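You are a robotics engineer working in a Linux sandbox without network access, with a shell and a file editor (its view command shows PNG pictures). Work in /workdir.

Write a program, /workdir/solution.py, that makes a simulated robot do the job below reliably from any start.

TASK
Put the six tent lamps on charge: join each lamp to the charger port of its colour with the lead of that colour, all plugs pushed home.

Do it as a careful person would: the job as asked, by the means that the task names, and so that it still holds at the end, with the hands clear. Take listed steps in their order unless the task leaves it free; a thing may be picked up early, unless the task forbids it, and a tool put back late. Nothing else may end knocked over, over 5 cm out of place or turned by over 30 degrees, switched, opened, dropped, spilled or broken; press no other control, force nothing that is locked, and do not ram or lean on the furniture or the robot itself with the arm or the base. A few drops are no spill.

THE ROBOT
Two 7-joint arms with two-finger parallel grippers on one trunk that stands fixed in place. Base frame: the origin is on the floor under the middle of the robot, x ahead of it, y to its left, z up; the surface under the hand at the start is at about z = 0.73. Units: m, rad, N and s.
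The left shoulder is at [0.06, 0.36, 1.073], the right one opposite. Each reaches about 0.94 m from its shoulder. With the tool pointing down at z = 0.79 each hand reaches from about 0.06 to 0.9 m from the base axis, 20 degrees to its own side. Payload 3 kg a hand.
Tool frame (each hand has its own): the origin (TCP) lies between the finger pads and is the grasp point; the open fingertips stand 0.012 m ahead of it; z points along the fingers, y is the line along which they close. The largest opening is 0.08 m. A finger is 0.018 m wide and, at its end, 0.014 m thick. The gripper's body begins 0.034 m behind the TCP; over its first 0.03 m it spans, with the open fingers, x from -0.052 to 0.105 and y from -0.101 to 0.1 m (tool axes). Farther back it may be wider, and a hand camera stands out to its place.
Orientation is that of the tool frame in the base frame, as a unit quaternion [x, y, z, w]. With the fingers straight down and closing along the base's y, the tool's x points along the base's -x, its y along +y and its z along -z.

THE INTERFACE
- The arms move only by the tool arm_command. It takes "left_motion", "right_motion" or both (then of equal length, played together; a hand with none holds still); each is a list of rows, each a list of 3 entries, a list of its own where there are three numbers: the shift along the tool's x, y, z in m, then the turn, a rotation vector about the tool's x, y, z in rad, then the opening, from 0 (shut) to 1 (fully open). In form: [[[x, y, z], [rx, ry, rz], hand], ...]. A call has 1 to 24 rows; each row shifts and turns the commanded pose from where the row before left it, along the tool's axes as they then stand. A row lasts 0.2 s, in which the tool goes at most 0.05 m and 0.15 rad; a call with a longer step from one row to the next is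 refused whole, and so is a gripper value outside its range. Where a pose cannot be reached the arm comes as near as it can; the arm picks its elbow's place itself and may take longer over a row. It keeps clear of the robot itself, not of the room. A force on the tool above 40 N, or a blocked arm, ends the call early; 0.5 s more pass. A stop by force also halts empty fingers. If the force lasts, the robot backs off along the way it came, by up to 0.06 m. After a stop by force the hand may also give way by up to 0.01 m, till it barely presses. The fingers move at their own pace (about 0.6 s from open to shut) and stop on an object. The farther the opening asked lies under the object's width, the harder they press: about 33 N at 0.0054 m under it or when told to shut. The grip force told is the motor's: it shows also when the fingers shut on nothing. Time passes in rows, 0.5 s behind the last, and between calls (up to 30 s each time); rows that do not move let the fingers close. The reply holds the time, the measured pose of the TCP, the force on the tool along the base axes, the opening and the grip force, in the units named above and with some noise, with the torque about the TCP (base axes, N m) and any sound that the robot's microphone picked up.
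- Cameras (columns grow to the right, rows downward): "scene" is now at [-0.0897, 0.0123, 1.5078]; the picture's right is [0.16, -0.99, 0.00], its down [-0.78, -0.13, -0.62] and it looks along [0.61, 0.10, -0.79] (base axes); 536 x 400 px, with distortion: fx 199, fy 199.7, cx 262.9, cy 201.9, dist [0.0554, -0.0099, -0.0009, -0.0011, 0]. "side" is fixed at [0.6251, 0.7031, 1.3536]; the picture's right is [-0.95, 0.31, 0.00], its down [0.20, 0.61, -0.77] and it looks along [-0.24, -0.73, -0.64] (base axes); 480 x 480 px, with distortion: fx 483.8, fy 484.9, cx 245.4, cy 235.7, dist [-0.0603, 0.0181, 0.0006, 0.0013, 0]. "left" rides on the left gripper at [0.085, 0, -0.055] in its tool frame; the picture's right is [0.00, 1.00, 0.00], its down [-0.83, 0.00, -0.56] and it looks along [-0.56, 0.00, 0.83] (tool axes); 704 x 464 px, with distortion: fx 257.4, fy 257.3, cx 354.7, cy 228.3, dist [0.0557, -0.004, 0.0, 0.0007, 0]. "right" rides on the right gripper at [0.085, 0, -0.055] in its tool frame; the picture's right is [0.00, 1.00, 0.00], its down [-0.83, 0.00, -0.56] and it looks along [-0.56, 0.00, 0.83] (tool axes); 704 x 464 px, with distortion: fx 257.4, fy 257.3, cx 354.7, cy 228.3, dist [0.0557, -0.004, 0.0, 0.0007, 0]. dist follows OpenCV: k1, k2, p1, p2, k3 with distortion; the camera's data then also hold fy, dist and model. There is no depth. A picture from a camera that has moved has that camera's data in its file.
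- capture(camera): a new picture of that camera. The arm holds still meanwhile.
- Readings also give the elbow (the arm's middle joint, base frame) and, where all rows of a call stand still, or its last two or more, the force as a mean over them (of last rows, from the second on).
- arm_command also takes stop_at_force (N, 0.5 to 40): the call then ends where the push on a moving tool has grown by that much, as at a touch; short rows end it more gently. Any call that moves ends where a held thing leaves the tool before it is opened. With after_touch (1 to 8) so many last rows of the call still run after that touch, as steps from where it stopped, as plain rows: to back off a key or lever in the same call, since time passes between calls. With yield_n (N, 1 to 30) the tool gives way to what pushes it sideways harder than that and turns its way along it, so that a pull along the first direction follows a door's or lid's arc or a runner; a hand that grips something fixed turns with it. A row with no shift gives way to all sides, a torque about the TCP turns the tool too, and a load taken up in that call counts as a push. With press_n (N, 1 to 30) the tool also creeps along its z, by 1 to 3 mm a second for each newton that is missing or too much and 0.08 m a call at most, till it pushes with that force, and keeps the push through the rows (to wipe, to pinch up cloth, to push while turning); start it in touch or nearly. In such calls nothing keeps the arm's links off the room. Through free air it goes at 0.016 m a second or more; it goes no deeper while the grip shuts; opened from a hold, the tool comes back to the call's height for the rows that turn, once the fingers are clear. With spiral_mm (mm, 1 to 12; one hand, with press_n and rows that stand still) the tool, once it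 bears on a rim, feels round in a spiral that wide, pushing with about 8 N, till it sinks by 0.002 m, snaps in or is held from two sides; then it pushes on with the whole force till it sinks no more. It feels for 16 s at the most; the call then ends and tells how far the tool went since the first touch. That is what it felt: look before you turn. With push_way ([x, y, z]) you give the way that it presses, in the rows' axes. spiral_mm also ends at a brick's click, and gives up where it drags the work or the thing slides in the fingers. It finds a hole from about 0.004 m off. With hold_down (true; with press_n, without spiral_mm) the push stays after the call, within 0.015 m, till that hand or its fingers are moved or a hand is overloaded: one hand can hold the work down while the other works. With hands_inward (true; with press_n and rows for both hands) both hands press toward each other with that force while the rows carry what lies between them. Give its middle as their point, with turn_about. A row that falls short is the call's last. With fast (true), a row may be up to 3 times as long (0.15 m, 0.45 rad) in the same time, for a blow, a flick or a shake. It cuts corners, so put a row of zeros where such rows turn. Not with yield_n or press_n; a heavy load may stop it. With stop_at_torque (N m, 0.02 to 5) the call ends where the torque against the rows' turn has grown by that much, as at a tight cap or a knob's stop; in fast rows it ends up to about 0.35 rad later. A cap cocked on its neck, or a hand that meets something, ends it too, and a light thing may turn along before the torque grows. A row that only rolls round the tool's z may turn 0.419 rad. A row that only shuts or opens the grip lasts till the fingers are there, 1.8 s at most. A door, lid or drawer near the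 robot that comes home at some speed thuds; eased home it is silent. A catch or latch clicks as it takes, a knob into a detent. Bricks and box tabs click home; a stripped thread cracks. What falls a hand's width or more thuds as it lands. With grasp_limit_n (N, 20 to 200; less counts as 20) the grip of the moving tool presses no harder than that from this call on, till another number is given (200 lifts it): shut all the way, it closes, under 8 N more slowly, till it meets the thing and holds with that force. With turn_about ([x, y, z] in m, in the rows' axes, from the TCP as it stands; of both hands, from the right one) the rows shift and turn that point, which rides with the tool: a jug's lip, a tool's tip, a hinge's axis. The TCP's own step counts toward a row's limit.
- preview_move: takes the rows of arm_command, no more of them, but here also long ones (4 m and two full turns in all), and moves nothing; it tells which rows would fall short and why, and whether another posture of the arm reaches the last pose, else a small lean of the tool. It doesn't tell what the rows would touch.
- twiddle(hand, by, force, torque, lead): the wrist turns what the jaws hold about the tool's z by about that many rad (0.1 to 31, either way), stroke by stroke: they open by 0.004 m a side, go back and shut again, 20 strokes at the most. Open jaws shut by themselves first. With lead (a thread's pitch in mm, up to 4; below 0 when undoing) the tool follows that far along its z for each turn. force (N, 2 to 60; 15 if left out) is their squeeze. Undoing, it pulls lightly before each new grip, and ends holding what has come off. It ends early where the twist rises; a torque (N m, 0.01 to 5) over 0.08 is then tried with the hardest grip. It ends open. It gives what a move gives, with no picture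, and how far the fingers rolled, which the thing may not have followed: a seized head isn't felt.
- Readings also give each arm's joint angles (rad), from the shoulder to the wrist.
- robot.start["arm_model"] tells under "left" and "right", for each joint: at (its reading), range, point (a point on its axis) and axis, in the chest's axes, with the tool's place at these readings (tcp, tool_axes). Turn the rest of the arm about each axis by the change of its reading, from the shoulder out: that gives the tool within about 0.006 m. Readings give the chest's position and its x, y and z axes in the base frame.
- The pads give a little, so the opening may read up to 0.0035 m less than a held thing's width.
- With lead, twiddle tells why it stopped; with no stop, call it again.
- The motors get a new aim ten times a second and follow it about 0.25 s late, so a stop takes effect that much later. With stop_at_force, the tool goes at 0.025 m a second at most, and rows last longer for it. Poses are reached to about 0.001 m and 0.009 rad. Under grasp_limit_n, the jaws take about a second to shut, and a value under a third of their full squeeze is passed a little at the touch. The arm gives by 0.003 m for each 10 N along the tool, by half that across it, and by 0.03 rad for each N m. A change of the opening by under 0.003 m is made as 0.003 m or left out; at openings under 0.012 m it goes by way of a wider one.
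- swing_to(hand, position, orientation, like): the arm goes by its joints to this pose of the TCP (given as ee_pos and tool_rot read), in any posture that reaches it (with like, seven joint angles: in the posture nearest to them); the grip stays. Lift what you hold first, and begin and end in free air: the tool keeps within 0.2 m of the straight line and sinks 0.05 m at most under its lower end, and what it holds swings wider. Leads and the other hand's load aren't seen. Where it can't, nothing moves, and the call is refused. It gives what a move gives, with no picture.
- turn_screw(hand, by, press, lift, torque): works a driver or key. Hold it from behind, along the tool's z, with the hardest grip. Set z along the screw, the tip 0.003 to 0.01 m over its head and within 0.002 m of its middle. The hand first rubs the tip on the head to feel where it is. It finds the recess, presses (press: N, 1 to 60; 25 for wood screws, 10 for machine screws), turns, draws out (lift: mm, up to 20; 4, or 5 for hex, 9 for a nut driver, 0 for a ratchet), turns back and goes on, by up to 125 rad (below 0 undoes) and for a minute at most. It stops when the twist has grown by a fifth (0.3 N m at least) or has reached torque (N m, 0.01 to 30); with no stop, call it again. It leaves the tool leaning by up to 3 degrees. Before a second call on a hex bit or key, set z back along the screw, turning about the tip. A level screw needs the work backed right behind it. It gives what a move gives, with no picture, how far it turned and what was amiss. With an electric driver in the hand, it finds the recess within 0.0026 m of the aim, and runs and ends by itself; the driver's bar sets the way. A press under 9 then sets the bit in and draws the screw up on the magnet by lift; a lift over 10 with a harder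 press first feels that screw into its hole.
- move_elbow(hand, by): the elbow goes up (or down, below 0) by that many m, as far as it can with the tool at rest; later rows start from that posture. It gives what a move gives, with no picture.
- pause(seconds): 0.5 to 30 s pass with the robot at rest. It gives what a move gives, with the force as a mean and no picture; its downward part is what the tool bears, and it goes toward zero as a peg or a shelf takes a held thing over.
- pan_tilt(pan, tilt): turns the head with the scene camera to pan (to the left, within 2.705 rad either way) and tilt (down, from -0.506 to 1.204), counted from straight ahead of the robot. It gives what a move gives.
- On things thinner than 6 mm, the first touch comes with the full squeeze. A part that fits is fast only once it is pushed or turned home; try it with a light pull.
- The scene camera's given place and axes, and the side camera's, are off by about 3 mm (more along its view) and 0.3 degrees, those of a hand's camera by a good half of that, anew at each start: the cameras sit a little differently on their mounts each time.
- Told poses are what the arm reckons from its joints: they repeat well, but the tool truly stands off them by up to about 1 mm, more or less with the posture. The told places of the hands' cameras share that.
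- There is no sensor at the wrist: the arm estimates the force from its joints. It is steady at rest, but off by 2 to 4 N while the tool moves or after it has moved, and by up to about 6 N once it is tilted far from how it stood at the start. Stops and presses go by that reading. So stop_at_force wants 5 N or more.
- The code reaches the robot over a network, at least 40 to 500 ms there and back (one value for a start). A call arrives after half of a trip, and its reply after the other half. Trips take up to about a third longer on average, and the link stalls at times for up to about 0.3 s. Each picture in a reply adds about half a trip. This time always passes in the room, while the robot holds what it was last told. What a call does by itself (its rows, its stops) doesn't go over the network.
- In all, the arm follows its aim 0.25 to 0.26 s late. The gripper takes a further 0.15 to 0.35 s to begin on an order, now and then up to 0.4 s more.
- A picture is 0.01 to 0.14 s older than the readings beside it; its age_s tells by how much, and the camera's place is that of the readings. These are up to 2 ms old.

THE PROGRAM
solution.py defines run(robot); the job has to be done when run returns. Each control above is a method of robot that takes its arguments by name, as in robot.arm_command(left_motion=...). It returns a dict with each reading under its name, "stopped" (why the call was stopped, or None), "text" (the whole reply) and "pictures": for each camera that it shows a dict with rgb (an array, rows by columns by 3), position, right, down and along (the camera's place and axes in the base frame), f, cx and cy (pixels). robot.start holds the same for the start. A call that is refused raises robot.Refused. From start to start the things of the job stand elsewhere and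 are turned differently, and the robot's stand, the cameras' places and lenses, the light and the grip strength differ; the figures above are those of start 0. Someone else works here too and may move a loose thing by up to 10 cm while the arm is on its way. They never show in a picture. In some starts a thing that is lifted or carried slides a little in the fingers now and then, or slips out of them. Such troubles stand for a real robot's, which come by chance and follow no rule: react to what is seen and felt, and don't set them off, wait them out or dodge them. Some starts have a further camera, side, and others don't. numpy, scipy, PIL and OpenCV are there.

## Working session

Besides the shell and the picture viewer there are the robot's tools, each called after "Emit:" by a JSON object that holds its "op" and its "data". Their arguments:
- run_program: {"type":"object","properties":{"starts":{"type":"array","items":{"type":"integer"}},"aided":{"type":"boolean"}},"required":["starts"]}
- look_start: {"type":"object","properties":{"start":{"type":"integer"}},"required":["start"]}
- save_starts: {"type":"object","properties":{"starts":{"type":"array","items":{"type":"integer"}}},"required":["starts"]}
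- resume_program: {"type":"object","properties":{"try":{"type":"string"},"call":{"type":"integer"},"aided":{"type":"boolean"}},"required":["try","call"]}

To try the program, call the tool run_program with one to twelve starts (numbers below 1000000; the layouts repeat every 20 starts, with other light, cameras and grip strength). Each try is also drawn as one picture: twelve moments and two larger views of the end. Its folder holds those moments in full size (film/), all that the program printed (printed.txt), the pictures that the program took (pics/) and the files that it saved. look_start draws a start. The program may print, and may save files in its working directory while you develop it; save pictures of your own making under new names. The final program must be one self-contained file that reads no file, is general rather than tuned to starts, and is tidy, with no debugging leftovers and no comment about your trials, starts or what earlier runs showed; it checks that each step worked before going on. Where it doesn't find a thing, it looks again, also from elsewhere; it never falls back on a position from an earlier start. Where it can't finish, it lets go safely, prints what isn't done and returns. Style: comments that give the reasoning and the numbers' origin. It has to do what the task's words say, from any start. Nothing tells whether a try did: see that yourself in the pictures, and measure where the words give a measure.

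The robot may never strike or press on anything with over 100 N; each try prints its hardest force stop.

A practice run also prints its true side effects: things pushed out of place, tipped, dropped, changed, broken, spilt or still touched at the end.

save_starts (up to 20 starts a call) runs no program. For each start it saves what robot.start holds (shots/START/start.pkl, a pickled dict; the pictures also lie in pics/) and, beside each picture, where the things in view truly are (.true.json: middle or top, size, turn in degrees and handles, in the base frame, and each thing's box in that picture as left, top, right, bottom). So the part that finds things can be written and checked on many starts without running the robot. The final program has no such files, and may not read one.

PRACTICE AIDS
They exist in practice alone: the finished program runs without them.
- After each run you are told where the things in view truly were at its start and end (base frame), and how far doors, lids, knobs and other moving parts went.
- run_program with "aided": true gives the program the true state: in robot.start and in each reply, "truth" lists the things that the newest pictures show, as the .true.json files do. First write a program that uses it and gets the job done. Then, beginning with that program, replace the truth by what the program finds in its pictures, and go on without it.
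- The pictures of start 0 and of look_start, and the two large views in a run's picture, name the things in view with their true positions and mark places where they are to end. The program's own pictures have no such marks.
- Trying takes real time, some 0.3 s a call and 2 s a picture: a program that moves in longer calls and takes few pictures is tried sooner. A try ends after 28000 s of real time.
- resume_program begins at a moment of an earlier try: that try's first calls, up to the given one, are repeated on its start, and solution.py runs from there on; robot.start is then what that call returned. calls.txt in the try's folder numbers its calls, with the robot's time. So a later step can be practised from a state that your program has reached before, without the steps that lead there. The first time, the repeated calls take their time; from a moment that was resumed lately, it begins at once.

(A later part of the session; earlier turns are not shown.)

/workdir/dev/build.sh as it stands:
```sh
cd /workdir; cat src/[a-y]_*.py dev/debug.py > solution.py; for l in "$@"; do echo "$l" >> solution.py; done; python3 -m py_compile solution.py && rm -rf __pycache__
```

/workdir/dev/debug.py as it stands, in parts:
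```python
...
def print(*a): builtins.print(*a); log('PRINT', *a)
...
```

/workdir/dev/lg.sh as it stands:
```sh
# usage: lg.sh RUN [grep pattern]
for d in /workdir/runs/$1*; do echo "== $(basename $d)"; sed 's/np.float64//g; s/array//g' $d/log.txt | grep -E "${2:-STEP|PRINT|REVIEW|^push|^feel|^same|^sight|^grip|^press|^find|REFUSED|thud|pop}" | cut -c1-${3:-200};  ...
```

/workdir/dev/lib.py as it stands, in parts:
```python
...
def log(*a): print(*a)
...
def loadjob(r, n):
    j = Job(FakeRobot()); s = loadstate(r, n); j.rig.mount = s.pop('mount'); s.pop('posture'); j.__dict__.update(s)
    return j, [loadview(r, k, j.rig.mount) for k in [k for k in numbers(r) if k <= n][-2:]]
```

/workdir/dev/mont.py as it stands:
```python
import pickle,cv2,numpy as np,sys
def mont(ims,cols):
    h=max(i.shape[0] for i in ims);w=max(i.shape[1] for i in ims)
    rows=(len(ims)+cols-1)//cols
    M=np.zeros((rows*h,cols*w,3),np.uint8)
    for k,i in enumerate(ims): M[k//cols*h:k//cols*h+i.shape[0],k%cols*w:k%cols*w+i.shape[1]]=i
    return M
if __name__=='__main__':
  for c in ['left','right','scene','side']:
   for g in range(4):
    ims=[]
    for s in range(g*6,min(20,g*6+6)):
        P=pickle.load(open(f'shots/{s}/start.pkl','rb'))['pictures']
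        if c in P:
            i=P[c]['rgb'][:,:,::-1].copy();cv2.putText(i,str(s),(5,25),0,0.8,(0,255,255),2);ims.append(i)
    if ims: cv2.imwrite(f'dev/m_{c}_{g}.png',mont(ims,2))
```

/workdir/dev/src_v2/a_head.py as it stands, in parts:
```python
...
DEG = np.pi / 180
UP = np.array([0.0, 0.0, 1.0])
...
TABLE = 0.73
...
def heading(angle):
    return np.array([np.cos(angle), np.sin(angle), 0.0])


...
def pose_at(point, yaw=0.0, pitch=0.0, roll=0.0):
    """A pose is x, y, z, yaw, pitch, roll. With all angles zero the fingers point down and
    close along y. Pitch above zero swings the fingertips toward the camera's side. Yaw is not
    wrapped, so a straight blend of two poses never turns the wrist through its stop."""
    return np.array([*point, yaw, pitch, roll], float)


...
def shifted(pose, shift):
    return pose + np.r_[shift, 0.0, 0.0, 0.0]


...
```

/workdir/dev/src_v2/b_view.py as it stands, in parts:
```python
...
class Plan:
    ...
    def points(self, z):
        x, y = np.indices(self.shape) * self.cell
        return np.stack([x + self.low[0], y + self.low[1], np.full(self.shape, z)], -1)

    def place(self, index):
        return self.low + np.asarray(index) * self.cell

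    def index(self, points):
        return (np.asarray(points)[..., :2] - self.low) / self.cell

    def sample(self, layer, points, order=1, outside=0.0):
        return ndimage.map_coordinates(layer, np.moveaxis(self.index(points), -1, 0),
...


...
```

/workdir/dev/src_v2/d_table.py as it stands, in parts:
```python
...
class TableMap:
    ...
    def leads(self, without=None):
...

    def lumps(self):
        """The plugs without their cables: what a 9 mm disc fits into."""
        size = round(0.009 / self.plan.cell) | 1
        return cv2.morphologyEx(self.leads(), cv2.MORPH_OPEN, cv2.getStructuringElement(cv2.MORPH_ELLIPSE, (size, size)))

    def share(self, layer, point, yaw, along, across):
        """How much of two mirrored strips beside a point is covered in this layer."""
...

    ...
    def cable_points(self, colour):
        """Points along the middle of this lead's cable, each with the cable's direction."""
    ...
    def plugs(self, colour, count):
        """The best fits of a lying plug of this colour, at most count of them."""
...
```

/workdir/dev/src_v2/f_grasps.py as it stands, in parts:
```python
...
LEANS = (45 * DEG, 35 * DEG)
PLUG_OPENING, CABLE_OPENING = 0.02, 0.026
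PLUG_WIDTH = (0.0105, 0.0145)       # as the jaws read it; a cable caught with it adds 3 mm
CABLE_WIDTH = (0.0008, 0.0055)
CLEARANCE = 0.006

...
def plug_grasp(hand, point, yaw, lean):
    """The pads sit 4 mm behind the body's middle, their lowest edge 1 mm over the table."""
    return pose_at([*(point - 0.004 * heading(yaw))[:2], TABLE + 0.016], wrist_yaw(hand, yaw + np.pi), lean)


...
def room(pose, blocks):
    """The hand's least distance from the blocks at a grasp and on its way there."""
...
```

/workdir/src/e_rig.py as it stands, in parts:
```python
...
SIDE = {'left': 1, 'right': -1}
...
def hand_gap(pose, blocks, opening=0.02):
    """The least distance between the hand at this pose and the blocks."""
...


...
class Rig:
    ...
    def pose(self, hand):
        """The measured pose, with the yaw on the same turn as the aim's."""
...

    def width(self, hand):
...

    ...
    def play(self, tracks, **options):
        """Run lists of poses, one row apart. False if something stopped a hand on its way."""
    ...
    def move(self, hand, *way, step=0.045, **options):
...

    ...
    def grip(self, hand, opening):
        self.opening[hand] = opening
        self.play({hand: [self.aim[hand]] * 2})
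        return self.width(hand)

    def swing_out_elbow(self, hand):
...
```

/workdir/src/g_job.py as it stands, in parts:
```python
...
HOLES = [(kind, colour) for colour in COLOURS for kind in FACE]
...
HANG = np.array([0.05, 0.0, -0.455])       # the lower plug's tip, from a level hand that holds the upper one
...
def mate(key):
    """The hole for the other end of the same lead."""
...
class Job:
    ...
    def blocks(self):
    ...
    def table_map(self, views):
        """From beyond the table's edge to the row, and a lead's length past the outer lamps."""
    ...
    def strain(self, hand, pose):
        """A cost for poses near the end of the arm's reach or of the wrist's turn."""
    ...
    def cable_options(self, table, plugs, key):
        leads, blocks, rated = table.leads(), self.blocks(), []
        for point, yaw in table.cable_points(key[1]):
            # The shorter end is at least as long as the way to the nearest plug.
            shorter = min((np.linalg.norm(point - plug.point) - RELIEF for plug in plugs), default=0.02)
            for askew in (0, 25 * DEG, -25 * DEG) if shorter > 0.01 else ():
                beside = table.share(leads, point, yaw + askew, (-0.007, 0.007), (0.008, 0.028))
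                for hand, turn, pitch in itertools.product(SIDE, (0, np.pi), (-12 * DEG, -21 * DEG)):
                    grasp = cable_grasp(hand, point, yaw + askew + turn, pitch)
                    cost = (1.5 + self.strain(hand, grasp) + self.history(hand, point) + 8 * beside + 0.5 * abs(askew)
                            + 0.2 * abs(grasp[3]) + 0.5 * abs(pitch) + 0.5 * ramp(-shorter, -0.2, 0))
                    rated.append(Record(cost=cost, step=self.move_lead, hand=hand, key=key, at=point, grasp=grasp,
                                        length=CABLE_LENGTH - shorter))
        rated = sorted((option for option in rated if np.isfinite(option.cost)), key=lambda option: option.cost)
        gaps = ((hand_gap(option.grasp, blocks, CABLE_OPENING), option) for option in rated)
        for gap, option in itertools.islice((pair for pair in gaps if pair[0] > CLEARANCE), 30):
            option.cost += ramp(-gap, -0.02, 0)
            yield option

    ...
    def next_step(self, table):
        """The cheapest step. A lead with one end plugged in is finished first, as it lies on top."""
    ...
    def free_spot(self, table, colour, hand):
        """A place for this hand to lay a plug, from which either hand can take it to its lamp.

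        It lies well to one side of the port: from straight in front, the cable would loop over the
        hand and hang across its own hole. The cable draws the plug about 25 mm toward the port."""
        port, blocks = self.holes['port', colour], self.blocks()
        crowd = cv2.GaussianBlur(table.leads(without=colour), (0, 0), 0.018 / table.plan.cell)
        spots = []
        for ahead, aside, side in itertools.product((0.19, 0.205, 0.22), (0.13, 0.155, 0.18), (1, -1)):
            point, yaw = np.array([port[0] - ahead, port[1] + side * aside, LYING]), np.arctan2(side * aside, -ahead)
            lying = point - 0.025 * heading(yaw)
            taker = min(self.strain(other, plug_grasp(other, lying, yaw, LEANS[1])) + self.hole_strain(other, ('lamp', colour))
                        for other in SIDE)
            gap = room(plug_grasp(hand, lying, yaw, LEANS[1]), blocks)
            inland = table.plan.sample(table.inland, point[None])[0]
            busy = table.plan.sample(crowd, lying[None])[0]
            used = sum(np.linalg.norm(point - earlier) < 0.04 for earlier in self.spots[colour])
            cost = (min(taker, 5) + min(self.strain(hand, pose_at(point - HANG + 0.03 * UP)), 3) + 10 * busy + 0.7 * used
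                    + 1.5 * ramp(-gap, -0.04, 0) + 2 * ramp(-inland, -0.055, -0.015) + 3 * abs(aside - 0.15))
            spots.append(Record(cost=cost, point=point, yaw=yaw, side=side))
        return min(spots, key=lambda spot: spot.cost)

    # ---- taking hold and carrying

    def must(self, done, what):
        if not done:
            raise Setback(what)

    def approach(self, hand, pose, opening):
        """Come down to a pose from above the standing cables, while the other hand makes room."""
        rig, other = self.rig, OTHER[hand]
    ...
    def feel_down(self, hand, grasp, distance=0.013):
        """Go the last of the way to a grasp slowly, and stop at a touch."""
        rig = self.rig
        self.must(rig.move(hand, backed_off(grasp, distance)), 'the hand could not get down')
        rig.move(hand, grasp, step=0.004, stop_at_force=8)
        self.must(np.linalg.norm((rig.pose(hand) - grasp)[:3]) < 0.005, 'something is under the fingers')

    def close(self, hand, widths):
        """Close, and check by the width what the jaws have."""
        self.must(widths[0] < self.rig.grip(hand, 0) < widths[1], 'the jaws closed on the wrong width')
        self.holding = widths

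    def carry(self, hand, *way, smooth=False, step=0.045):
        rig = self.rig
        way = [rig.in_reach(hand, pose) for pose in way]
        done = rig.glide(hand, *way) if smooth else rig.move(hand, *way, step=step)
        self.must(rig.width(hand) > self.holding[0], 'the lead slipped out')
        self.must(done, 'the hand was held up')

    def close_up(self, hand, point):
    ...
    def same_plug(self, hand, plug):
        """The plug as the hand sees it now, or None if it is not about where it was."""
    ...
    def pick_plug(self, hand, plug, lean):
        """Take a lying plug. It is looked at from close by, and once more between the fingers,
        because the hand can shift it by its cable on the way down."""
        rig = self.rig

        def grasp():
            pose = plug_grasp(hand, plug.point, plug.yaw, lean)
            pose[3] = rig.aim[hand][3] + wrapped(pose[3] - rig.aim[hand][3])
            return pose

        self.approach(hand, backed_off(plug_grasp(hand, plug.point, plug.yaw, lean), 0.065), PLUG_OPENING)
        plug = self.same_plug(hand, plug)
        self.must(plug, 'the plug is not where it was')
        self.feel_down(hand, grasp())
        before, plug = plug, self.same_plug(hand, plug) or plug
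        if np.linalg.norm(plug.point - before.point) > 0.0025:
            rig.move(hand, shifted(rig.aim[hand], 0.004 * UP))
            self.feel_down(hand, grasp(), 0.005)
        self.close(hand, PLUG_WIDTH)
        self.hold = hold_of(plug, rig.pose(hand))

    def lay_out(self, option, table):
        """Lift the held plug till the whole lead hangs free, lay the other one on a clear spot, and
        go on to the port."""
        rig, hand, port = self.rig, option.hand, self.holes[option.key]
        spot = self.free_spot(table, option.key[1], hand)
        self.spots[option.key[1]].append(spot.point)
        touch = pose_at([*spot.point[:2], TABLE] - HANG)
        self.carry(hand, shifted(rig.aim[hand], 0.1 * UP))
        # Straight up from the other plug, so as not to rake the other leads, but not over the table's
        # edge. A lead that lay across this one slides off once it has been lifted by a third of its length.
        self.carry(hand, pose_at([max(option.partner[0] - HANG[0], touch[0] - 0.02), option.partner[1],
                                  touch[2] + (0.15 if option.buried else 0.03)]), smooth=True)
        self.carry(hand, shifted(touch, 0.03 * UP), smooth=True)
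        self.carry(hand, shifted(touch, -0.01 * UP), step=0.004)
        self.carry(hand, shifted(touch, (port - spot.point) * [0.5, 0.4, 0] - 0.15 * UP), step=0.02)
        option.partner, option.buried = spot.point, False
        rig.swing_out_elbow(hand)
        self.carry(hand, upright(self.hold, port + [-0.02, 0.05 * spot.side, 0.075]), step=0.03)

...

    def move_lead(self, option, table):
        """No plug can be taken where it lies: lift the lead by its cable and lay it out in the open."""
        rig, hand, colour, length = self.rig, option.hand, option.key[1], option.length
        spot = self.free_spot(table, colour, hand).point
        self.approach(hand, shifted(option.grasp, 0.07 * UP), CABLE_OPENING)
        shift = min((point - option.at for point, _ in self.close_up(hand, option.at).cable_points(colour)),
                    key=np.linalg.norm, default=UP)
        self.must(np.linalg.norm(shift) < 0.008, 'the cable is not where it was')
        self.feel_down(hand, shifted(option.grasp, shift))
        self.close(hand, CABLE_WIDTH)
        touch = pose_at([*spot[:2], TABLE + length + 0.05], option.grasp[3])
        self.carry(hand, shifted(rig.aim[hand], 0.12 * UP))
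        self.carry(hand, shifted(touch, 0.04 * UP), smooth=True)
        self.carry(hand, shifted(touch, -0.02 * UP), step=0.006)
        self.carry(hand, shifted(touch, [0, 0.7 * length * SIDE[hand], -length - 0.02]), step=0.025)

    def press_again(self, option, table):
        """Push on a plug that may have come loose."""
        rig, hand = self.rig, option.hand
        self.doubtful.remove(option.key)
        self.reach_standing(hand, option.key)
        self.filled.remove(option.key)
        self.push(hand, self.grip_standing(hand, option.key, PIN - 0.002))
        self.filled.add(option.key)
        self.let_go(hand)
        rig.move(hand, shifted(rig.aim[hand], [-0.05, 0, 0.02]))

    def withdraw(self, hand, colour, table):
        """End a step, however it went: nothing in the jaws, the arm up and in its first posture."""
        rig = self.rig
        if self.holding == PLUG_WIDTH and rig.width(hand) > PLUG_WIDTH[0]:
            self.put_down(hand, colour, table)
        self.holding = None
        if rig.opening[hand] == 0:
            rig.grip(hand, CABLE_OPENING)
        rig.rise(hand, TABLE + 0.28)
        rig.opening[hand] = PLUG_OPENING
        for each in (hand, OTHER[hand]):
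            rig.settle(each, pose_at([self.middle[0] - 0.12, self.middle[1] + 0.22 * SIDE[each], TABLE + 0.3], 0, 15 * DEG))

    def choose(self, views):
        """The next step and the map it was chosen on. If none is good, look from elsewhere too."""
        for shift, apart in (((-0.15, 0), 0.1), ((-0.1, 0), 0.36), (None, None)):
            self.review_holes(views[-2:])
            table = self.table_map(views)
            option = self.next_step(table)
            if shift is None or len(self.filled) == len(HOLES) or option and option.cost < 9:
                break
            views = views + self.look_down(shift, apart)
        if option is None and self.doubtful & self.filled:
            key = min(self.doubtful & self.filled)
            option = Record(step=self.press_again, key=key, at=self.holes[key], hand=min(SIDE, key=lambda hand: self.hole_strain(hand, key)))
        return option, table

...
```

View /workdir/dev/b.png

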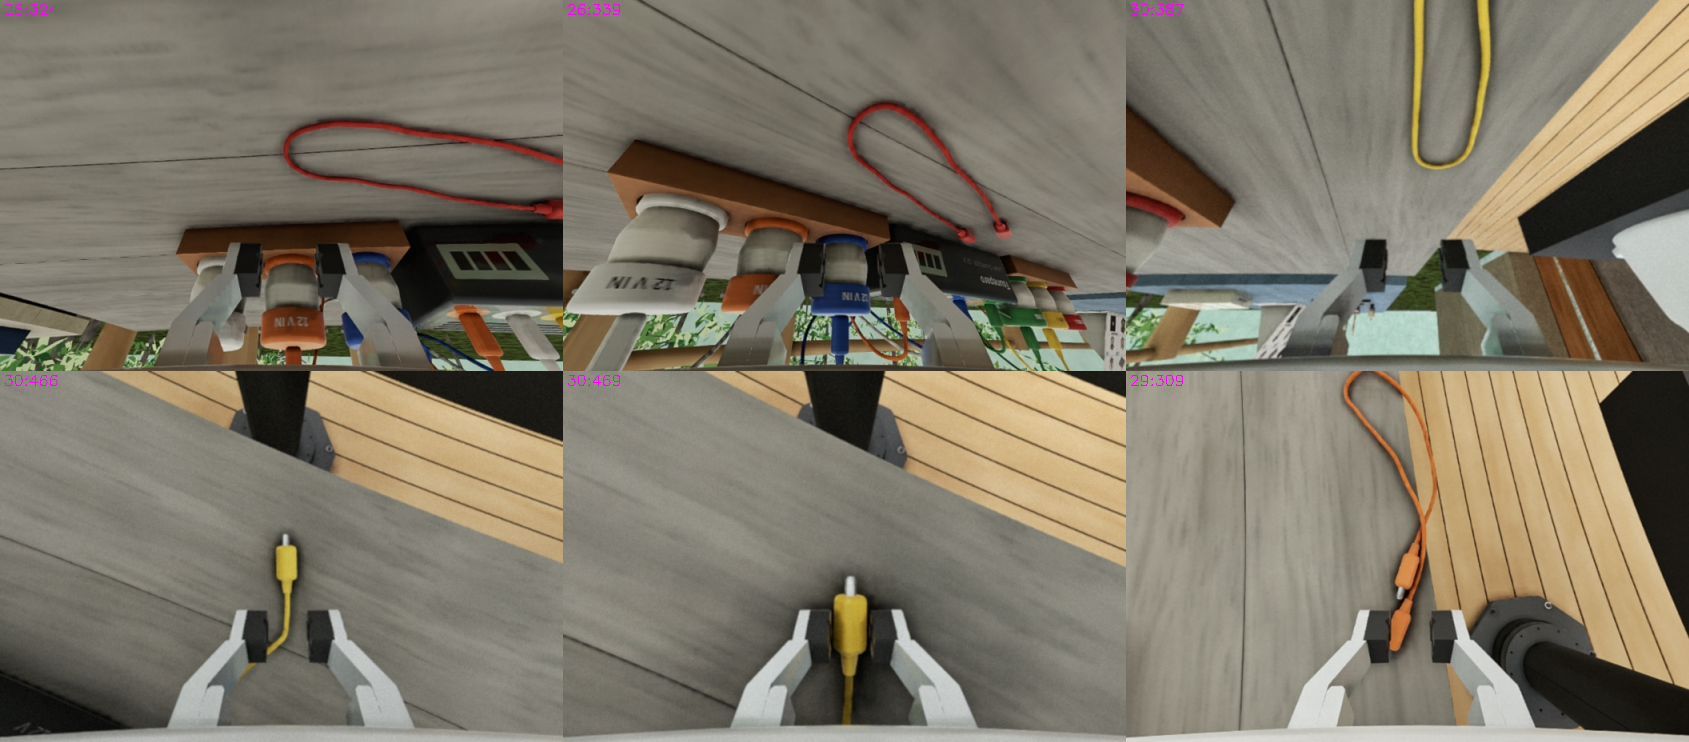

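```bash
cd /workdir; for s in 24 27 29 31; do echo "== $s"; sed 's/np.float64//g; s/array//g' runs/021_start$s/log.txt | grep -B12 -A1 "^push False" | sed -E 's/ q\[[^]]*\]//; s/t=[0-9]+\/[0-9]+ //' | cut -c1-135; done | grep -v "^--"; grep -h "passed its limit" runs/021*/log.txt | sed -E 's/ q\[[^]]*\]//; s/t=[0-9]+\/[0-9]+ //' | cut -c1-130
```

```text
== 24
   #374 r [0.6009 -0.0045 0.9013 | 0 -45 0] e[0.7 0.1 0.4] F[0.1, -0.5, 1.6] w0.0123  
   #375 r [0.6200 0.0454 0.8810 | 0 -45 0] e[-0.2 -0.   0.1] F[-2.1, -0.2, -0.4] w0.0123  
   look right 376
sight_hole ('port', 'white') True [0.  0.3 0. ] calls 2
   #377 r [0.6102 0.0458 0.8363 | 0 -45 0] e[-0.   0.1  0.4] F[0.9, 0.6, 1.7] w0.0123  
   #378 r [0.6103 0.0454 0.8221 | -0 -45 0] e[ 0.1 -0.3  8.2] F[-0.2, 0.0, 1.8] w0.0123 {'stop_at_force': 8} ["stopped in row 11 (right
   #379 r [0.6206 0.0462 0.8194 | -0 -45 -0] e[0.4 0.5 2.3] F[4.7, 0.4, 8.3] w0.0123  
feel_for_hole ('port', 'white') face -3.8 peck [0. 0.] sank 2.7
   #380 r [0.6208 0.0460 0.8178 | -0 -45 -0] e[-0.   0.3  3.7] F[1.5, 0.7, 11.5] w0.0123  
   #381 r [0.6205 0.0462 0.8171 | 0 -45 0] e[-0.4  0.5  6. ] F[0.2, -0.1, 14.9] w0.0123  
   #382 r [0.6207 0.0461 0.8147 | 0 -45 0] e[-0.2  0.4  6.6] F[2.0, 0.7, 2.1] w0.0123  ['stopped in row 1 (right hand): the force on th
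   #383 r [0.6207 0.0461 0.8147 | -0 -45 0] e[0. 0. 0.] F[1.6, 0.4, 2.0] w0.0123  
push False depth 7.4
   #384 r [0.6207 0.0460 0.8147 | -0 -45 0] e[ 0.  -0.1  0. ] F[1.3, -0.1, 1.4] w0.0222  
== 27
   #279 l [0.7203 0.0182 0.8816 | 0 -45 -0] e[0.  0.1 0.5] F[-0.6, -0.2, -0.3] w0.0127  
   look left 280
sight_hole ('port', 'blue') True [0. 0. 0.] calls 2
   #281 l [0.7104 0.0179 0.8366 | 0 -45 -0] e[ 0.1 -0.2  0.5] F[-0.3, -0.3, 0.3] w0.0127  
   #282 l [0.7101 0.0178 0.8270 | 0 -45 -0] e[-0.2 -0.3 12.9] F[0.1, -1.0, 1.5] w0.0127 {'stop_at_force': 8} ["stopped in row 8 (left h
   #283 l [0.7195 0.0175 0.8244 | 0 -45 0] e[-0.8 -0.6  2.4] F[-4.4, 0.9, 7.1] w0.0127  
feel_for_hole ('port', 'blue') face 0.9 peck [0. 0.] sank 2.6
   #284 l [0.7195 0.0175 0.8242 | 0 -45 0] e[-0.6 -0.6  5.2] F[-6.0, 2.3, 14.1] w0.0127  
   #285 l [0.7193 0.0175 0.8242 | 0 -46 0] e[-0.5 -0.6  8.2] F[-3.7, 1.8, 17.4] w0.0127  
   #286 l [0.7193 0.0174 0.8239 | 0 -46 0] e[-0.5 -0.7 10.9] F[-4.5, 2.6, 23.0] w0.0127  
   #287 l [0.7195 0.0175 0.8231 | 0 -46 0] e[-0.1 -0.6 13.1] F[-5.3, 2.8, 27.7] w0.0127  
   #288 l [0.7195 0.0175 0.8232 | 0 -46 0] e[0.  0.  0.1] F[-1.4, -1.2, 4.8] w0.0127  
push False depth 3.8
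   #289 l [0.7195 0.0176 0.8230 | 0 -46 0] e[ 0.   0.1 -0.1] F[-1.0, -1.5, 1.7] w0.0227  
== 29
   look left 28
sight_hole ('port', 'green') True [0.  0.4 0. ] calls 2
   #29 l [0.6668 0.1475 0.8338 | 0 -55 0] e[ 0.  -1.5 -1.4] F[0.0, 0.6, -2.4] w0.0122  
   #30 l [0.6670 0.1487 0.8271 | 0 -55 0] e[ 0.2 -0.3 13.9] F[-0.4, -0.1, -0.9] w0.0122 {'stop_at_force': 8} ["stopped in row 7 (left h
   #31 l [0.6765 0.1489 0.8269 | 0 -56 0] e[-0.3 -0.1  4.8] F[-2.2, 1.7, 11.1] w0.0122  
   #32 l [0.6816 0.1485 0.8244 | 0 -56 0] e[ 1.8 -0.5  2.3] F[2.5, 0.8, 4.4] w0.0122  
feel_for_hole ('port', 'green') face 1.9 peck [3. 0.] sank 2.7
   #33 l [0.6815 0.1485 0.8243 | 0 -56 0] e[ 1.7 -0.5  5.2] F[2.5, 1.8, 12.0] w0.0122  
   #34 l [0.6813 0.1488 0.8236 | 0 -56 0] e[ 1.5 -0.2  7.5] F[1.8, 2.7, 18.2] w0.0122  
   #35 l [0.6812 0.1488 0.8231 | 0 -56 0] e[ 1.4 -0.2 10. ] F[-1.2, 3.6, 24.1] w0.0122  
   #36 l [0.6810 0.1486 0.8227 | 0 -56 0] e[ 1.2 -0.4 12.6] F[-2.0, 4.4, 29.7] w0.0122  
   #37 l [0.6810 0.1486 0.8227 | 0 -56 0] e[0. 0. 0.] F[-1.0, 1.4, 1.7] w0.0122  
push False depth 4.4
   #38 l [0.6808 0.1482 0.8224 | 0 -56 0] e[-0.2 -0.4 -0.3] F[-0.7, 0.0, -1.7] w0.0222  
== 31
sight_hole ('port', 'white') True [ 0.  -0.1  0. ] calls 2
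   #32 l [0.6620 -0.1036 0.8363 | 0 -45 0] e[ 0.3  0.3 -0.4] F[2.2, -0.2, 0.7] w0.0124  
   #33 l [0.6621 -0.1034 0.8235 | 0 -45 0] e[0.4 0.5 8.8] F[1.8, -0.9, 1.9] w0.0124 {'stop_at_force': 8} ["stopped in row 10 (left hand
   #34 l [0.6721 -0.1039 0.8210 | -0 -45 -0] e[ 0.4 -0.   2.5] F[4.8, -1.2, 5.2] w0.0124  
feel_for_hole ('port', 'white') face -3.2 peck [0. 0.] sank 2.5
   #35 l [0.6720 -0.1039 0.8195 | -0 -45 -0] e[ 0.3 -0.   4. ] F[4.3, -1.4, 9.9] w0.0124  
   #36 l [0.6720 -0.1039 0.8188 | 0 -45 -0] e[ 0.3 -0.   6.3] F[2.9, -1.1, 13.8] w0.0124  
   #37 l [0.6719 -0.1039 0.8183 | -0 -46 -0] e[ 0.2 -0.   8.8] F[2.5, -0.8, 17.7] w0.0124  
   #38 l [0.6720 -0.1038 0.8170 | 0 -46 0] e[ 0.3  0.1 10.5] F[2.6, -0.5, 20.5] w0.0124  
   #39 l [0.6719 -0.1038 0.8167 | 0 -46 0] e[ 0.2  0.1 13.2] F[1.8, 0.6, 25.8] w0.0124  
   #40 l [0.6719 -0.1039 0.8166 | -0 -46 0] e[ 0.2 -0.  16.1] F[1.4, 1.4, 29.2] w0.0124  
   #41 l [0.6719 -0.1039 0.8168 | -0 -46 1] e[0.  0.  0.2] F[2.9, -3.6, 2.4] w0.0124  
push False depth 6.7
   #42 l [0.6716 -0.1052 0.8178 | -0 -46 0] e[-0.3 -1.3  1.2] F[1.4, -3.0, 2.6] w0.022  
   #291 r [0.6699 0.0040 0.8809 | -0 -45 0] e[-0.6 -0.1  0.9] F[2.6, -0.6, -2.8] w0.0127  
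   look right 292
sight_hole ('port', 'red') True [0. 0. 0.] calls 2
   #293 r [0.6602 0.0038 0.8351 | -0 -45 0] e[-0.3 -0.3  0.1] F[0.2, 0.5, -2.8] w0.0127  
   #294 r [0.6605 0.0037 0.8254 | -0 -45 0] e[-0.  -0.4 12.4] F[1.4, 0.9, -1.2] w0.0127 {'stop_at_force': 8} ["stopped in row 9 (right 
   #295 r [0.6703 0.0036 0.8228 | -0 -45 -0] e[-0.2 -0.5  2.4] F[-1.6, -1.4, 2.5] w0.0127  
feel_for_hole ('port', 'red') face 0.4 peck [0. 0.] sank 2.6
   #296 r [0.6702 0.0036 0.8226 | -0 -46 0] e[-0.1 -0.5  5.2] F[-1.0, -1.6, 8.7] w0.0127  
   #297 r [0.6702 0.0036 0.8226 | -0 -46 -0] e[-0.  -0.5  8.2] F[-2.5, -3.0, 15.0] w0.0127  
   #298 r [0.6701 0.0037 0.8224 | -0 -46 -0] e[ 0.2 -0.4 11. ] F[-3.1, -3.8, 18.3] w0.0127  
   #299 r [0.6704 0.0039 0.8216 | 0 -46 0] e[ 0.9 -0.2 13.2] F[-1.7, -4.1, 24.2] w0.0127  
   #300 r [0.6705 0.0039 0.8216 | 0 -46 -0] e[0.1 0.  0. ] F[-0.3, 0.7, -2.3] w0.0127  
push False depth 3.8
   #301 r [0.6714 0.0040 0.8216 | 0 -46 -0] e[1.  0.1 0. ] F[0.9, 1.5, -3.0] w0.0226  
   #302 r [0.6716 0.0041 0.8211 | 0 -45 -0] e[0.5 0.  0.1] F[0.1, 0.0, -2.0] w0.0226  
   #303 r [0.6714 0.0039 0.8207 | 0 -45 -0] e[ 0.3 -0.2 -0.3] F[-0.2, -0.5, -2.3] w0.0127  
grip_standing ('port', 'red')
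   #304 r [0.6714 0.0039 0.8206 | 0 -45 -0] e[ 0.3 -0.2  2.6] F[-1.3, -1.6, 3.7] w0.0127  
   #305 r [0.6715 0.0038 0.8202 | 0 -45 -0] e[ 0.4 -0.3  5.2] F[-1.6, -3.2, 8.5] w0.0127  
   #306 r [0.6714 0.0039 0.8196 | -0 -46 -0] e[ 0.3 -0.2  7.6] F[-2.6, -4.0, 12.9] w0.0127  
   #307 r [0.6714 0.0039 0.8191 | -0 -46 -0] e[ 0.3 -0.  10.1] F[-3.6, -5.1, 17.5] w0.0127  
   #308 r [0.6713 0.0040 0.8184 | 0 -46 -0] e[ 0.3  0.4 12.4] F[-4.6, -5.9, 22.8] w0.0127  
   #309 r [0.6719 0.0038 0.8163 | 0 -45 0] e[ 1.1  0.6 13.3] F[-2.3, -0.9, -0.4] w0.0127  ['stopped in row 1 (right hand): the force on
   #310 r [0.6719 0.0038 0.8163 | 0 -45 0] e[0. 0. 0.] F[-2.0, -0.6, -1.0] w0.0127  
push False depth 9.1
   #311 r [0.6719 0.0039 0.8162 | 0 -46 0] e[ 0.   0.1 -0.1] F[0.8, 0.0, -0.2] w0.0226  
   #135 l [0.5099 0.3905 0.7439 | 4 -12 -0] e[-0.2 -0.1  0.8] F[-0.2, 0.7, 0.8] w0.0262 {'stop_at_force': 8} ['stopped in row 4 (l
   #345 r [0.3895 0.0994 0.7439 | 44 -12 -0] e[-0.3  0.1  0.8] F[-0.1, 0.5, 1.1] w0.0265 {'stop_at_force': 8} ['stopped in row 4 (
   #382 r [0.6207 0.0461 0.8147 | 0 -45 0] e[-0.2  0.4  6.6] F[2.0, 0.7, 2.1] w0.0123  ['stopped in row 1 (right hand): the force 
   #369 l [0.5316 0.2510 0.7442 | 6 -12 -0] e[-0.4 -0.1  1.1] F[-0.1, 0.0, 0.1] w0.0265 {'stop_at_force': 8} ['stopped in row 4 (l
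   #327 r [0.6016 -0.2351 0.7435 | -4 -12 -0] e[-0.4  0.4  0.4] F[-1.2, -0.8, -0.8] w0.0161  ['stopped in row 1 (right hand): the 
   #295 l [0.7204 0.0179 0.8151 | 0 -45 0] e[ 0.3 -0.2  6.1] F[0.1, -0.9, 1.8] w0.0124  ['heard: snap', 'stopped in row 1 (left ha
   #218 l [0.7713 -0.0535 0.8145 | 0 -46 0] e[ 0.6 -0.   7.9] F[-1.3, 0.9, 2.8] w0.0124  ['heard: snap', 'stopped in row 1 (left h
   #295 r [0.4457 -0.3585 0.7441 | 2 -12 0] e[-1.   0.9  1. ] F[0.0, -1.8, 1.7] w0.0262 {'stop_at_force': 8} ['stopped in row 4 (r
   #390 l [0.3801 0.2871 0.7449 | 99 -21 0] e[-0.7  0.6  1. ] F[-0.2, -0.6, -1.7] w0.0163  ['stopped in row 1 (left hand): the for
   #404 l [0.3846 0.2593 0.7442 | 97 -12 -0] e[0.3 0.3 1.1] F[-0.2, 1.3, -1.0] w0.0259 {'stop_at_force': 8} ['stopped in row 4 (le
   #264 r [0.5998 -0.3870 0.7455 | -3 -21 0] e[-0.5 -0.3  1.6] F[0.8, 0.1, -1.1] w0.0264 {'stop_at_force': 8} ['stopped in row 4 (
   #309 r [0.6719 0.0038 0.8163 | 0 -45 0] e[ 1.1  0.6 13.3] F[-2.3, -0.9, -0.4] w0.0127  ['stopped in row 1 (right hand): the for
```

```bash
cd /workdir; cat > dev/forces.py <<'E'
import re,sys,glob,numpy as np
for f in sorted(glob.glob(f'/workdir/runs/{sys.argv[1]}*/log.txt')):
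    for l in open(f):
        m=re.search(r'(#\d+) .* ([lr]) \[([^|]*)\|([^\]]*)\] e\[([^\]]*)\] F\[([^\]]*)\] w(\S+)',l)
        if m:
            p=np.array(m[3].split(),float);a=np.array(m[4].split(),float);F=np.array(m[6].split(','),float);e=np.array(m[5].split(),float)
            plug=a[1]<-40 and p[2]<0.853
            if not plug and (np.linalg.norm(F)>6.5 or np.linalg.norm(e)>3.6 or 'out of reach' in l): print(f.split('/')[-2],m[1],m[2],p,a,'e',e,'F',F,'w',m[7],'REACH' if 'out of reach' in l else '', 'STOP' if 'stopped' in l else '')
E
python3 dev/forces.py 021; cd dev; cat > t24.py <<'E'
from lib import *
import re
for d in sorted(glob.glob('/workdir/runs/%s*'%sys.argv[1])):
  r=d.split('/')[-1]
  for l in open(d+'/log.txt'):
    if l.startswith('STEP') and ("'lamp'" in l or 'lay_again' in l):
        n=int(l.split()[-1]); j,v=loadjob(r,n); t=j.table_map(v)
        key=[k for k in HOLES if k not in j.filled and mate(k) in j.filled][0]
        p=t.plugs(key[1],1); port=j.holes[mate(key)]; s=(j.spots[key[1]][-1]-port)[:2]
        if not p: print(r,n,key,'none'); continue
        p=p[0]; print(r[-2:],n,key[1][:3],s.round(3),(p.point-port)[:2].round(3),round(room(plug_grasp('left',p.point,p.yaw,35*DEG),j.blocks())*1000),l.split()[1][:3],end=' | ')
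  print()
E
python3 t24.py 021
```

```text
021_start25 #240 l [0.4357 0.0804 0.758 ] [-22.  45.  -0.] e [ 6.8 -3.4 12. ] F [-1.2 -0.9  0.4] w 0.0195  STOP
021_start26 #176 r [ 0.6739 -0.2097  0.9821] [ 0. 32.  0.] e [-0.4 -0.2  3.8] F [-1.8 -0.6  1.4] w 0.0192  
021_start27 #332 l [0.6226 0.1026 0.9778] [ 1. 32. -0.] e [ 0.1  2.5 -0.5] F [-0.1  7.3  0.9] w 0.0194  
021_start27 #332 r [ 0.6227 -0.1026  0.9773] [-1. 32.  1.] e [ 0.2 -2.7 -1. ] F [-1.2 -8.8 -0.2] w 0.0194  
021_start28 #178 l [0.761  0.2398 0.8536] [  0. -55.  -0.] e [ 0.3 -0.3 13.9] F [-2.3  1.6  2.5] w 0.0125  STOP
021_start29 #144 l [0.6573 0.2889 0.855 ] [  0. -55.   0.] e [-0.4 -0.3 14.8] F [-0.5  0.   1.5] w 0.0122  STOP
021_start29 #279 r [ 0.5921 -0.2349  0.7448] [ -0. -21.   0.] e [0.4 0.3 0.9] F [-1.6 -1.7  6.2] w 0.0262  
021_start30 #316 r [0.4    0.1156 0.7529] [-14.  35.  -0.] e [ 2.1 -0.8  6.9] F [-0.3  1.6  0.8] w 0.0192  STOP
021_start31 #416 r [ 0.6598 -0.217   0.853 ] [  0. -55.   0.] e [-0.4  0.9 13.8] F [ 1.   0.5 -1. ] w 0.0124  STOP
24 44 ora [-0.22   0.155] [-0.189  0.155] 49 con | 24 104 gre [-0.22  -0.155] [-0.193 -0.143] 47 con | 24 178 blu [-0.22 -0.13] [-0.182 -0.119] 29 con | 24 256 red [-0.22  -0.155] [-0.192 -0.144] 33 con | 24 315 yel [-0.22 -0.13] [-0.218 -0.135] 43 con | 24 399 whi [-0.22 -0.13] [-0.196 -0.138] 29 con | 
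25 43 ora [-0.22  -0.155] [-0.203 -0.124] 50 con | 25 102 gre [-0.22 -0.13] [-0.193 -0.142] 46 con | 25 179 red [-0.22 -0.13] [-0.189 -0.162] 24 con | 25 236 yel [-0.22   0.155] [-0.2    0.148] 45 con | 25 249 yel [-0.22   0.155] [-0.199  0.148] 45 lay | 25 279 yel [-0.22  0.18] [-0.182  0.169] 24 con | 25 339 whi [-0.205  0.13 ] [-0.186  0.124] 35 con | 25 413 blu [-0.22 -0.13] [-0.192 -0.126] 43 con | 
26 44 whi [-0.22 -0.18] [-0.204 -0.164] 39 con | 26 103 yel [-0.22  0.18] [-0.189  0.174] 31 con | 26 178 blu [-0.22  0.13] [-0.18   0.141] 29 con | 26 237 gre [-0.22 -0.13] [-0.187 -0.13 ] 34 con | 26 295 ora [-0.22  -0.155] [-0.197 -0.143] 34 con | 26 386 red [-0.22   0.155] [-0.182  0.152] 20 con | 
27 44 yel [-0.22   0.155] [-0.193  0.144] 38 con | 27 104 whi [-0.22   0.155] [-0.194  0.137] 42 con | 27 163 ora [-0.22  0.13] [-0.169  0.14 ] 17 con | 27 222 gre [-0.22  -0.155] [-0.186 -0.144] 38 con | 27 304 blu [-0.22  0.13] [-0.202  0.124] 35 con | 
28 44 ora [-0.22 -0.18] [-0.185 -0.185] 30 con | 28 103 gre [-0.22  -0.155] [-0.217 -0.142] 65 con | 28 162 yel [-0.22  0.18] [-0.202  0.15 ] 37 con | 28 227 whi [-0.22   0.155] [-0.189  0.147] 33 con | 28 302 red [-0.22  -0.155] [-0.182 -0.135] 28 con | 
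29 53 gre [-0.22  -0.155] [-0.191 -0.154] 38 con | 29 128 yel [-0.22  0.13] [-0.185  0.113] 22 con | 29 190 whi [-0.22  0.13] [-0.191  0.116] 40 con | 29 248 red [-0.22   0.155] [-0.188  0.148] 23 con | 29 350 ora [-0.22  -0.155] [-0.198 -0.164] 30 con | 29 425 blu [-0.22 -0.18] [-0.179 -0.174] 24 con | 
30 43 gre [-0.22  0.18] [-0.192  0.167] 29 con | 30 101 ora [-0.205 -0.155] [-0.176 -0.146] 35 con | 30 176 blu [-0.22 -0.13] [-0.182 -0.112] 28 con | 30 254 red [-0.22 -0.13] [-0.176 -0.11 ] 28 con | 30 312 whi [-0.205  0.13 ] [-0.179  0.11 ] 37 con | 30 325 whi [-0.205  0.13 ] [-0.181  0.109] 39 lay | 30 355 whi [-0.205 -0.13 ] [-0.195 -0.111] 44 con | 30 464 yel [-0.22   0.155] [-0.19   0.147] 34 con | 30 480 yel [-0.22   0.155] [-0.191  0.147] 35 con | 30 496 yel [-0.22   0.155] [-0.19   0.145] 34 lay | 30 526 yel [-0.22 -0.13] [-0.178 -0.122] 27 con | 
31 57 whi [-0.22   0.155] [-0.162  0.157] 10 con | 31 116 ora [-0.22   0.155] [-0.179  0.158] 21 con | 31 175 gre [-0.22  -0.155] [-0.196 -0.138] 49 con | 31 233 yel [-0.22  0.13] [-0.191  0.121] 39 con | 31 326 red [-0.22  -0.155] [-0.18  -0.138] 25 con | 31 400 blu [-0.22 -0.13] [-0.174 -0.098] 26 con | 
```

```bash
cd /workdir; python3 - <<'E'
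def sub(path, old, new):
    s=open(path).read(); assert s.count(old)==1,(path,old,s.count(old)); open(path,'w').write(s.replace(old,new))
F='src/f_grasps.py'; J='src/g_job.py'
sub(F,'''PLUG_OPENING, CABLE_OPENING = 0.02, 0.026
PLUG_WIDTH = (0.0105, 0.0145)       # as the jaws read it; a cable caught with it adds 3 mm
CABLE_WIDTH = (0.0008, 0.0055)
''','''PLUG_OPENING, CABLE_OPENING = 0.02, 0.028
# What the shut jaws read. A plug is held across its flats or its corners; between these lies a plug
# with a cable caught beside it. A cable may be held askew, and then reads wide.
PLUG_WIDTHS = ((0.0105, 0.0145), (0.016, 0.0185))
CABLE_WIDTHS = ((0.0008, 0.02),)
''')
sub(F,'''    """The pads sit 4 mm behind the body's middle, their lowest edge 1 mm over the table."""
    return pose_at([*(point - 0.004 * heading(yaw))[:2]''','''    """The fingertips' lowest edge is 1 mm over the table. The pads sit 6 mm behind the body's middle,
    so that the fingertips are still 4 mm off the face when the plug is home."""
    return pose_at([*(point - 0.006 * heading(yaw))[:2]''')
s=open(J).read().replace("self.close(hand, PLUG_WIDTH)","self.close(hand, PLUG_WIDTHS)").replace("self.close(hand, CABLE_WIDTH)","self.close(hand, CABLE_WIDTHS)"); open(J,'w').write(s)
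sub(J,'''        self.must(widths[0] < self.rig.grip(hand, 0) < widths[1], 'the jaws closed on the wrong width')
        self.holding = widths
''','''        width = self.rig.grip(hand, 0)
        self.must(any(low < width < high for low, high in widths), 'the jaws closed on the wrong width')
        self.holding = widths
''')
sub(J,"self.must(rig.width(hand) > self.holding[0], 'the lead slipped out')","self.must(rig.width(hand) > self.holding[0][0], 'the lead slipped out')")
sub(J,"if self.holding == PLUG_WIDTH and rig.width(hand) > PLUG_WIDTH[0]:","if self.holding == PLUG_WIDTHS and rig.width(hand) > PLUG_WIDTHS[0][0]:")
sub('src/e_rig.py','''        self.opening[hand] = opening
        self.play({hand: [self.aim[hand]] * 2})
        return self.width(hand)
''','''        """Gives the width that results. A stop by force halts the fingers, so they are told again."""
        for _ in range(3):
            self.opening[hand] = opening
            if self.play({hand: [self.aim[hand]] * 2}):
                break
        return self.width(hand)
''')
sub(J,'''        rig.move(hand, grasp, step=0.004, stop_at_force=8)
        self.must(np.linalg.norm((rig.pose(hand) - grasp)[:3]) < 0.005, 'something is under the fingers')
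''','''        if not rig.move(hand, grasp, step=0.002, stop_at_force=8):
            self.must(np.linalg.norm((rig.pose(hand) - grasp)[:3]) < 0.005, 'something is under the fingers')
            rig.move(hand, shifted(rig.aim[hand], 0.0005 * UP))       # so that the fingers don't scrape
''')
sub(J,'''            for askew in (0, 25 * DEG, -25 * DEG) if shorter > 0.01 else ():
                beside = table.share(leads, point, yaw + askew, (-0.007, 0.007), (0.008, 0.028))''','''            for askew in np.radians([0, 25, -25, 42, -42, 58, -58]) if shorter > 0.01 else ():
                beside = table.share(leads, point, yaw + askew, (-0.007, 0.007), (0.011, 0.029))''')
sub(J,"+ 8 * beside + 0.5 * abs(askew)","+ 8 * beside + 1.2 * askew ** 2")
sub(J,'''        before, plug = plug, self.same_plug(hand, plug) or plug
        if np.linalg.norm(plug.point - before.point) > 0.0025:
            rig.move(hand, shifted(rig.aim[hand], 0.004 * UP))
            self.feel_down(hand, grasp(), 0.005)
''','''        before, now = plug, self.same_plug(hand, plug)
        if now and now.quality > 0.82:            # in the fingers' shadow a poor fit misleads
            plug = now
        if np.linalg.norm(plug.point - before.point) > 0.0025:
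            rig.move(hand, shifted(rig.aim[hand], 0.004 * UP))
            self.feel_down(hand, grasp(), 0.005)
''')
sub(J,'''        # Straight up from the other plug, so as not to rake the other leads, but not over the table's
        # edge. A lead that lay across this one slides off once it has been lifted by a third of its length.
        self.carry(hand, pose_at([max(option.partner[0] - HANG[0], touch[0] - 0.02), option.partner[1],
                                  touch[2] + (0.15 if option.buried else 0.03)]), smooth=True)
''','''        # Straight up from the other plug, so as not to rake the other leads, but not near the table's
        # edge. A lead that lay across this one slides off once it has been lifted by a third of its length.
        outmost, height = (0.16, 0.15) if option.buried else (0.21, 0.03)
        under = [max(option.partner[0], self.middle[0] - outmost), option.partner[1], TABLE + height]
        self.carry(hand, pose_at(under - HANG), smooth=True)
''')
sub(J,"((-0.15, 0), 0.1), ((-0.1, 0), 0.36)","((-0.15, 0), 0.14), ((-0.1, 0), 0.36)")
s=open(J).read()
a=s.index("    def move_lead(self"); b=s.index("    def press_again(self")
s=s[:a]+'''    def move_lead(self, option, table):
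        """No plug can be taken where it lies: lift the lead by its cable and lay it out in the open."""
        rig, hand, colour, length = self.rig, option.hand, option.key[1], option.length
        first, last = self.free_line(table, colour, hand, 0.7 * length)
        self.approach(hand, shifted(option.grasp, 0.07 * UP), CABLE_OPENING)
        shift = min((point - option.at for point, _ in self.close_up(hand, option.at).cable_points(colour)),
                    key=np.linalg.norm, default=UP)
        self.must(np.linalg.norm(shift) < 0.008, 'the cable is not where it was')
        self.feel_down(hand, shifted(option.grasp, shift))
        self.close(hand, CABLE_WIDTHS)
        touch = pose_at(first + (length + 0.05) * UP, option.grasp[3])
        self.carry(hand, shifted(rig.aim[hand], 0.12 * UP))
        self.carry(hand, shifted(touch, 0.04 * UP), smooth=True)
        self.carry(hand, shifted(touch, -0.02 * UP), step=0.006)
        self.carry(hand, pose_at(last + 0.03 * UP, option.grasp[3]), step=0.025)

'''+s[b:]
a=s.index("    # ---- taking hold and carrying")
s=s[:a]+'''    def free_line(self, table, colour, hand, length):
        """The ends of a line for this hand to lay a whole lead along, its plugs toward the middle.

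        The plugs land up to 45 mm to either side of it. At 0.175 m before the row that leaves room
        for the palm beside the row, and keeps the lead from sliding over the table's edge."""
        crowd = table.crowd(colour)
        lines = [np.linspace([0, start, 0], [0, start + length, 0], 8) * SIDE[hand] + [self.middle[0] - 0.175, self.middle[1], TABLE]
                 for start in (0.08, 0.12, 0.04, 0.16, 0.0, 0.2, -0.04)]
        line = min(lines, key=lambda points: 10 * np.average(table.plan.sample(crowd, points), weights=range(8, 0, -1))
                   + min(self.strain(hand, plug_grasp(hand, points[0], -SIDE[hand] * np.pi / 2, LEANS[0])), 3))
        return line[0], line[-1]

'''+s[a:]
open(J,'w').write(s)
sub(J,"        crowd = cv2.GaussianBlur(table.leads(without=colour), (0, 0), 0.018 / table.plan.cell)\n        spots = []\n","        crowd, spots = table.crowd(colour), []\n")
sub('src/d_table.py','''    def lumps(self):''','''    def crowd(self, colour):
        """How much of the other leads lies within a finger's reach of each place."""
        return cv2.GaussianBlur(self.leads(without=colour), (0, 0), 0.018 / self.plan.cell)

    def lumps(self):''')
E
cd dev; cat > t22.py <<'E'
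from lib import *
import time
for r,n in [('021_start27',331),('021_start27',249),('021_start28',329),('021_start26',322),('021_start29',80),('021_start29',275),('021_start30',385),('021_start24',131),('021_start24',341),('020_start2',271),('020_start2',431)]:
    j,v=loadjob(r,n); t=j.table_map(v); t0=time.time(); o=j.next_step(t); t0=time.time()-t0
    print(r,n,o.step.__name__,o.hand,o.key,round(o.cost,2),o.at[:2].round(3),round(t0,1),end=' ')
    if hasattr(o,'grasp'): print((o.grasp[3:5]/DEG).round(),round(hand_gap(o.grasp,j.blocks(),CABLE_OPENING),3),[(p-j.middle)[:2].round(2) for p in j.free_line(t,o.key[1],o.hand,0.7*o.length)])
    else: print()
E
python3 t22.py
```

```text
021_start27 331 move_lead right ('port', 'red') 3.4 [ 0.651 -0.237] 1.8 [-12. -21.] 0.009 [array([-0.17, -0.08]), array([-0.17, -0.24])]
021_start27 249 move_lead left ('port', 'blue') 3.35 [0.661 0.364] 3.1 [  6. -21.] 0.008 [array([-0.17,  0.2 ]), array([-0.17,  0.36])]
021_start28 329 move_lead left ('port', 'blue') 3.0 [0.664 0.283] 0.7 [ -3. -12.] 0.039 [array([-0.17,  0.2 ]), array([-0.17,  0.35])]
021_start26 322 move_lead right ('port', 'red') 2.06 [ 0.595 -0.235] 0.8 [ -4. -12.] 0.057 [array([-0.17, -0.08]), array([-0.17, -0.24])]
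021_start29 80 move_lead right ('port', 'red') 1.92 [ 0.558 -0.234] 2.4 [ -7. -12.] 0.044 [array([-0.17, -0.2 ]), array([-0.17, -0.36])]
021_start29 275 move_lead right ('port', 'orange') 2.06 [ 0.588 -0.234] 2.1 [  0. -21.] 0.026 [array([-0.17, -0.2 ]), array([-0.17, -0.36])]
021_start30 385 move_lead left ('port', 'yellow') 2.57 [0.383 0.285] 0.8 [ 99. -21.] 0.055 [array([-0.18,  0.2 ]), array([-0.18,  0.38])]
021_start24 131 move_lead left ('port', 'blue') 2.02 [0.505 0.39 ] 3.4 [  4. -12.] 0.048 [array([-0.18, -0.04]), array([-0.18,  0.11])]
021_start24 341 move_lead right ('port', 'white') 2.61 [0.389 0.094] 0.4 [ 44. -12.] 0.125 [array([-0.18, -0.08]), array([-0.18, -0.37])]
020_start2 271 move_lead right ('port', 'red') 4.19 [ 0.701 -0.236] 1.9 [-18. -21.] 0.007 [array([-0.18,  0.04]), array([-0.18, -0.12])]
020_start2 431 move_lead right ('port', 'red') 4.66 [ 0.694 -0.222] 1.5 [-12. -21.] 0.018 [array([-0.18, -0.08]), array([-0.18, -0.25])]
```

```bash
cd /workdir; bash dev/build.sh "MAX_SETBACKS = 8"
```

```text
(no output)
```

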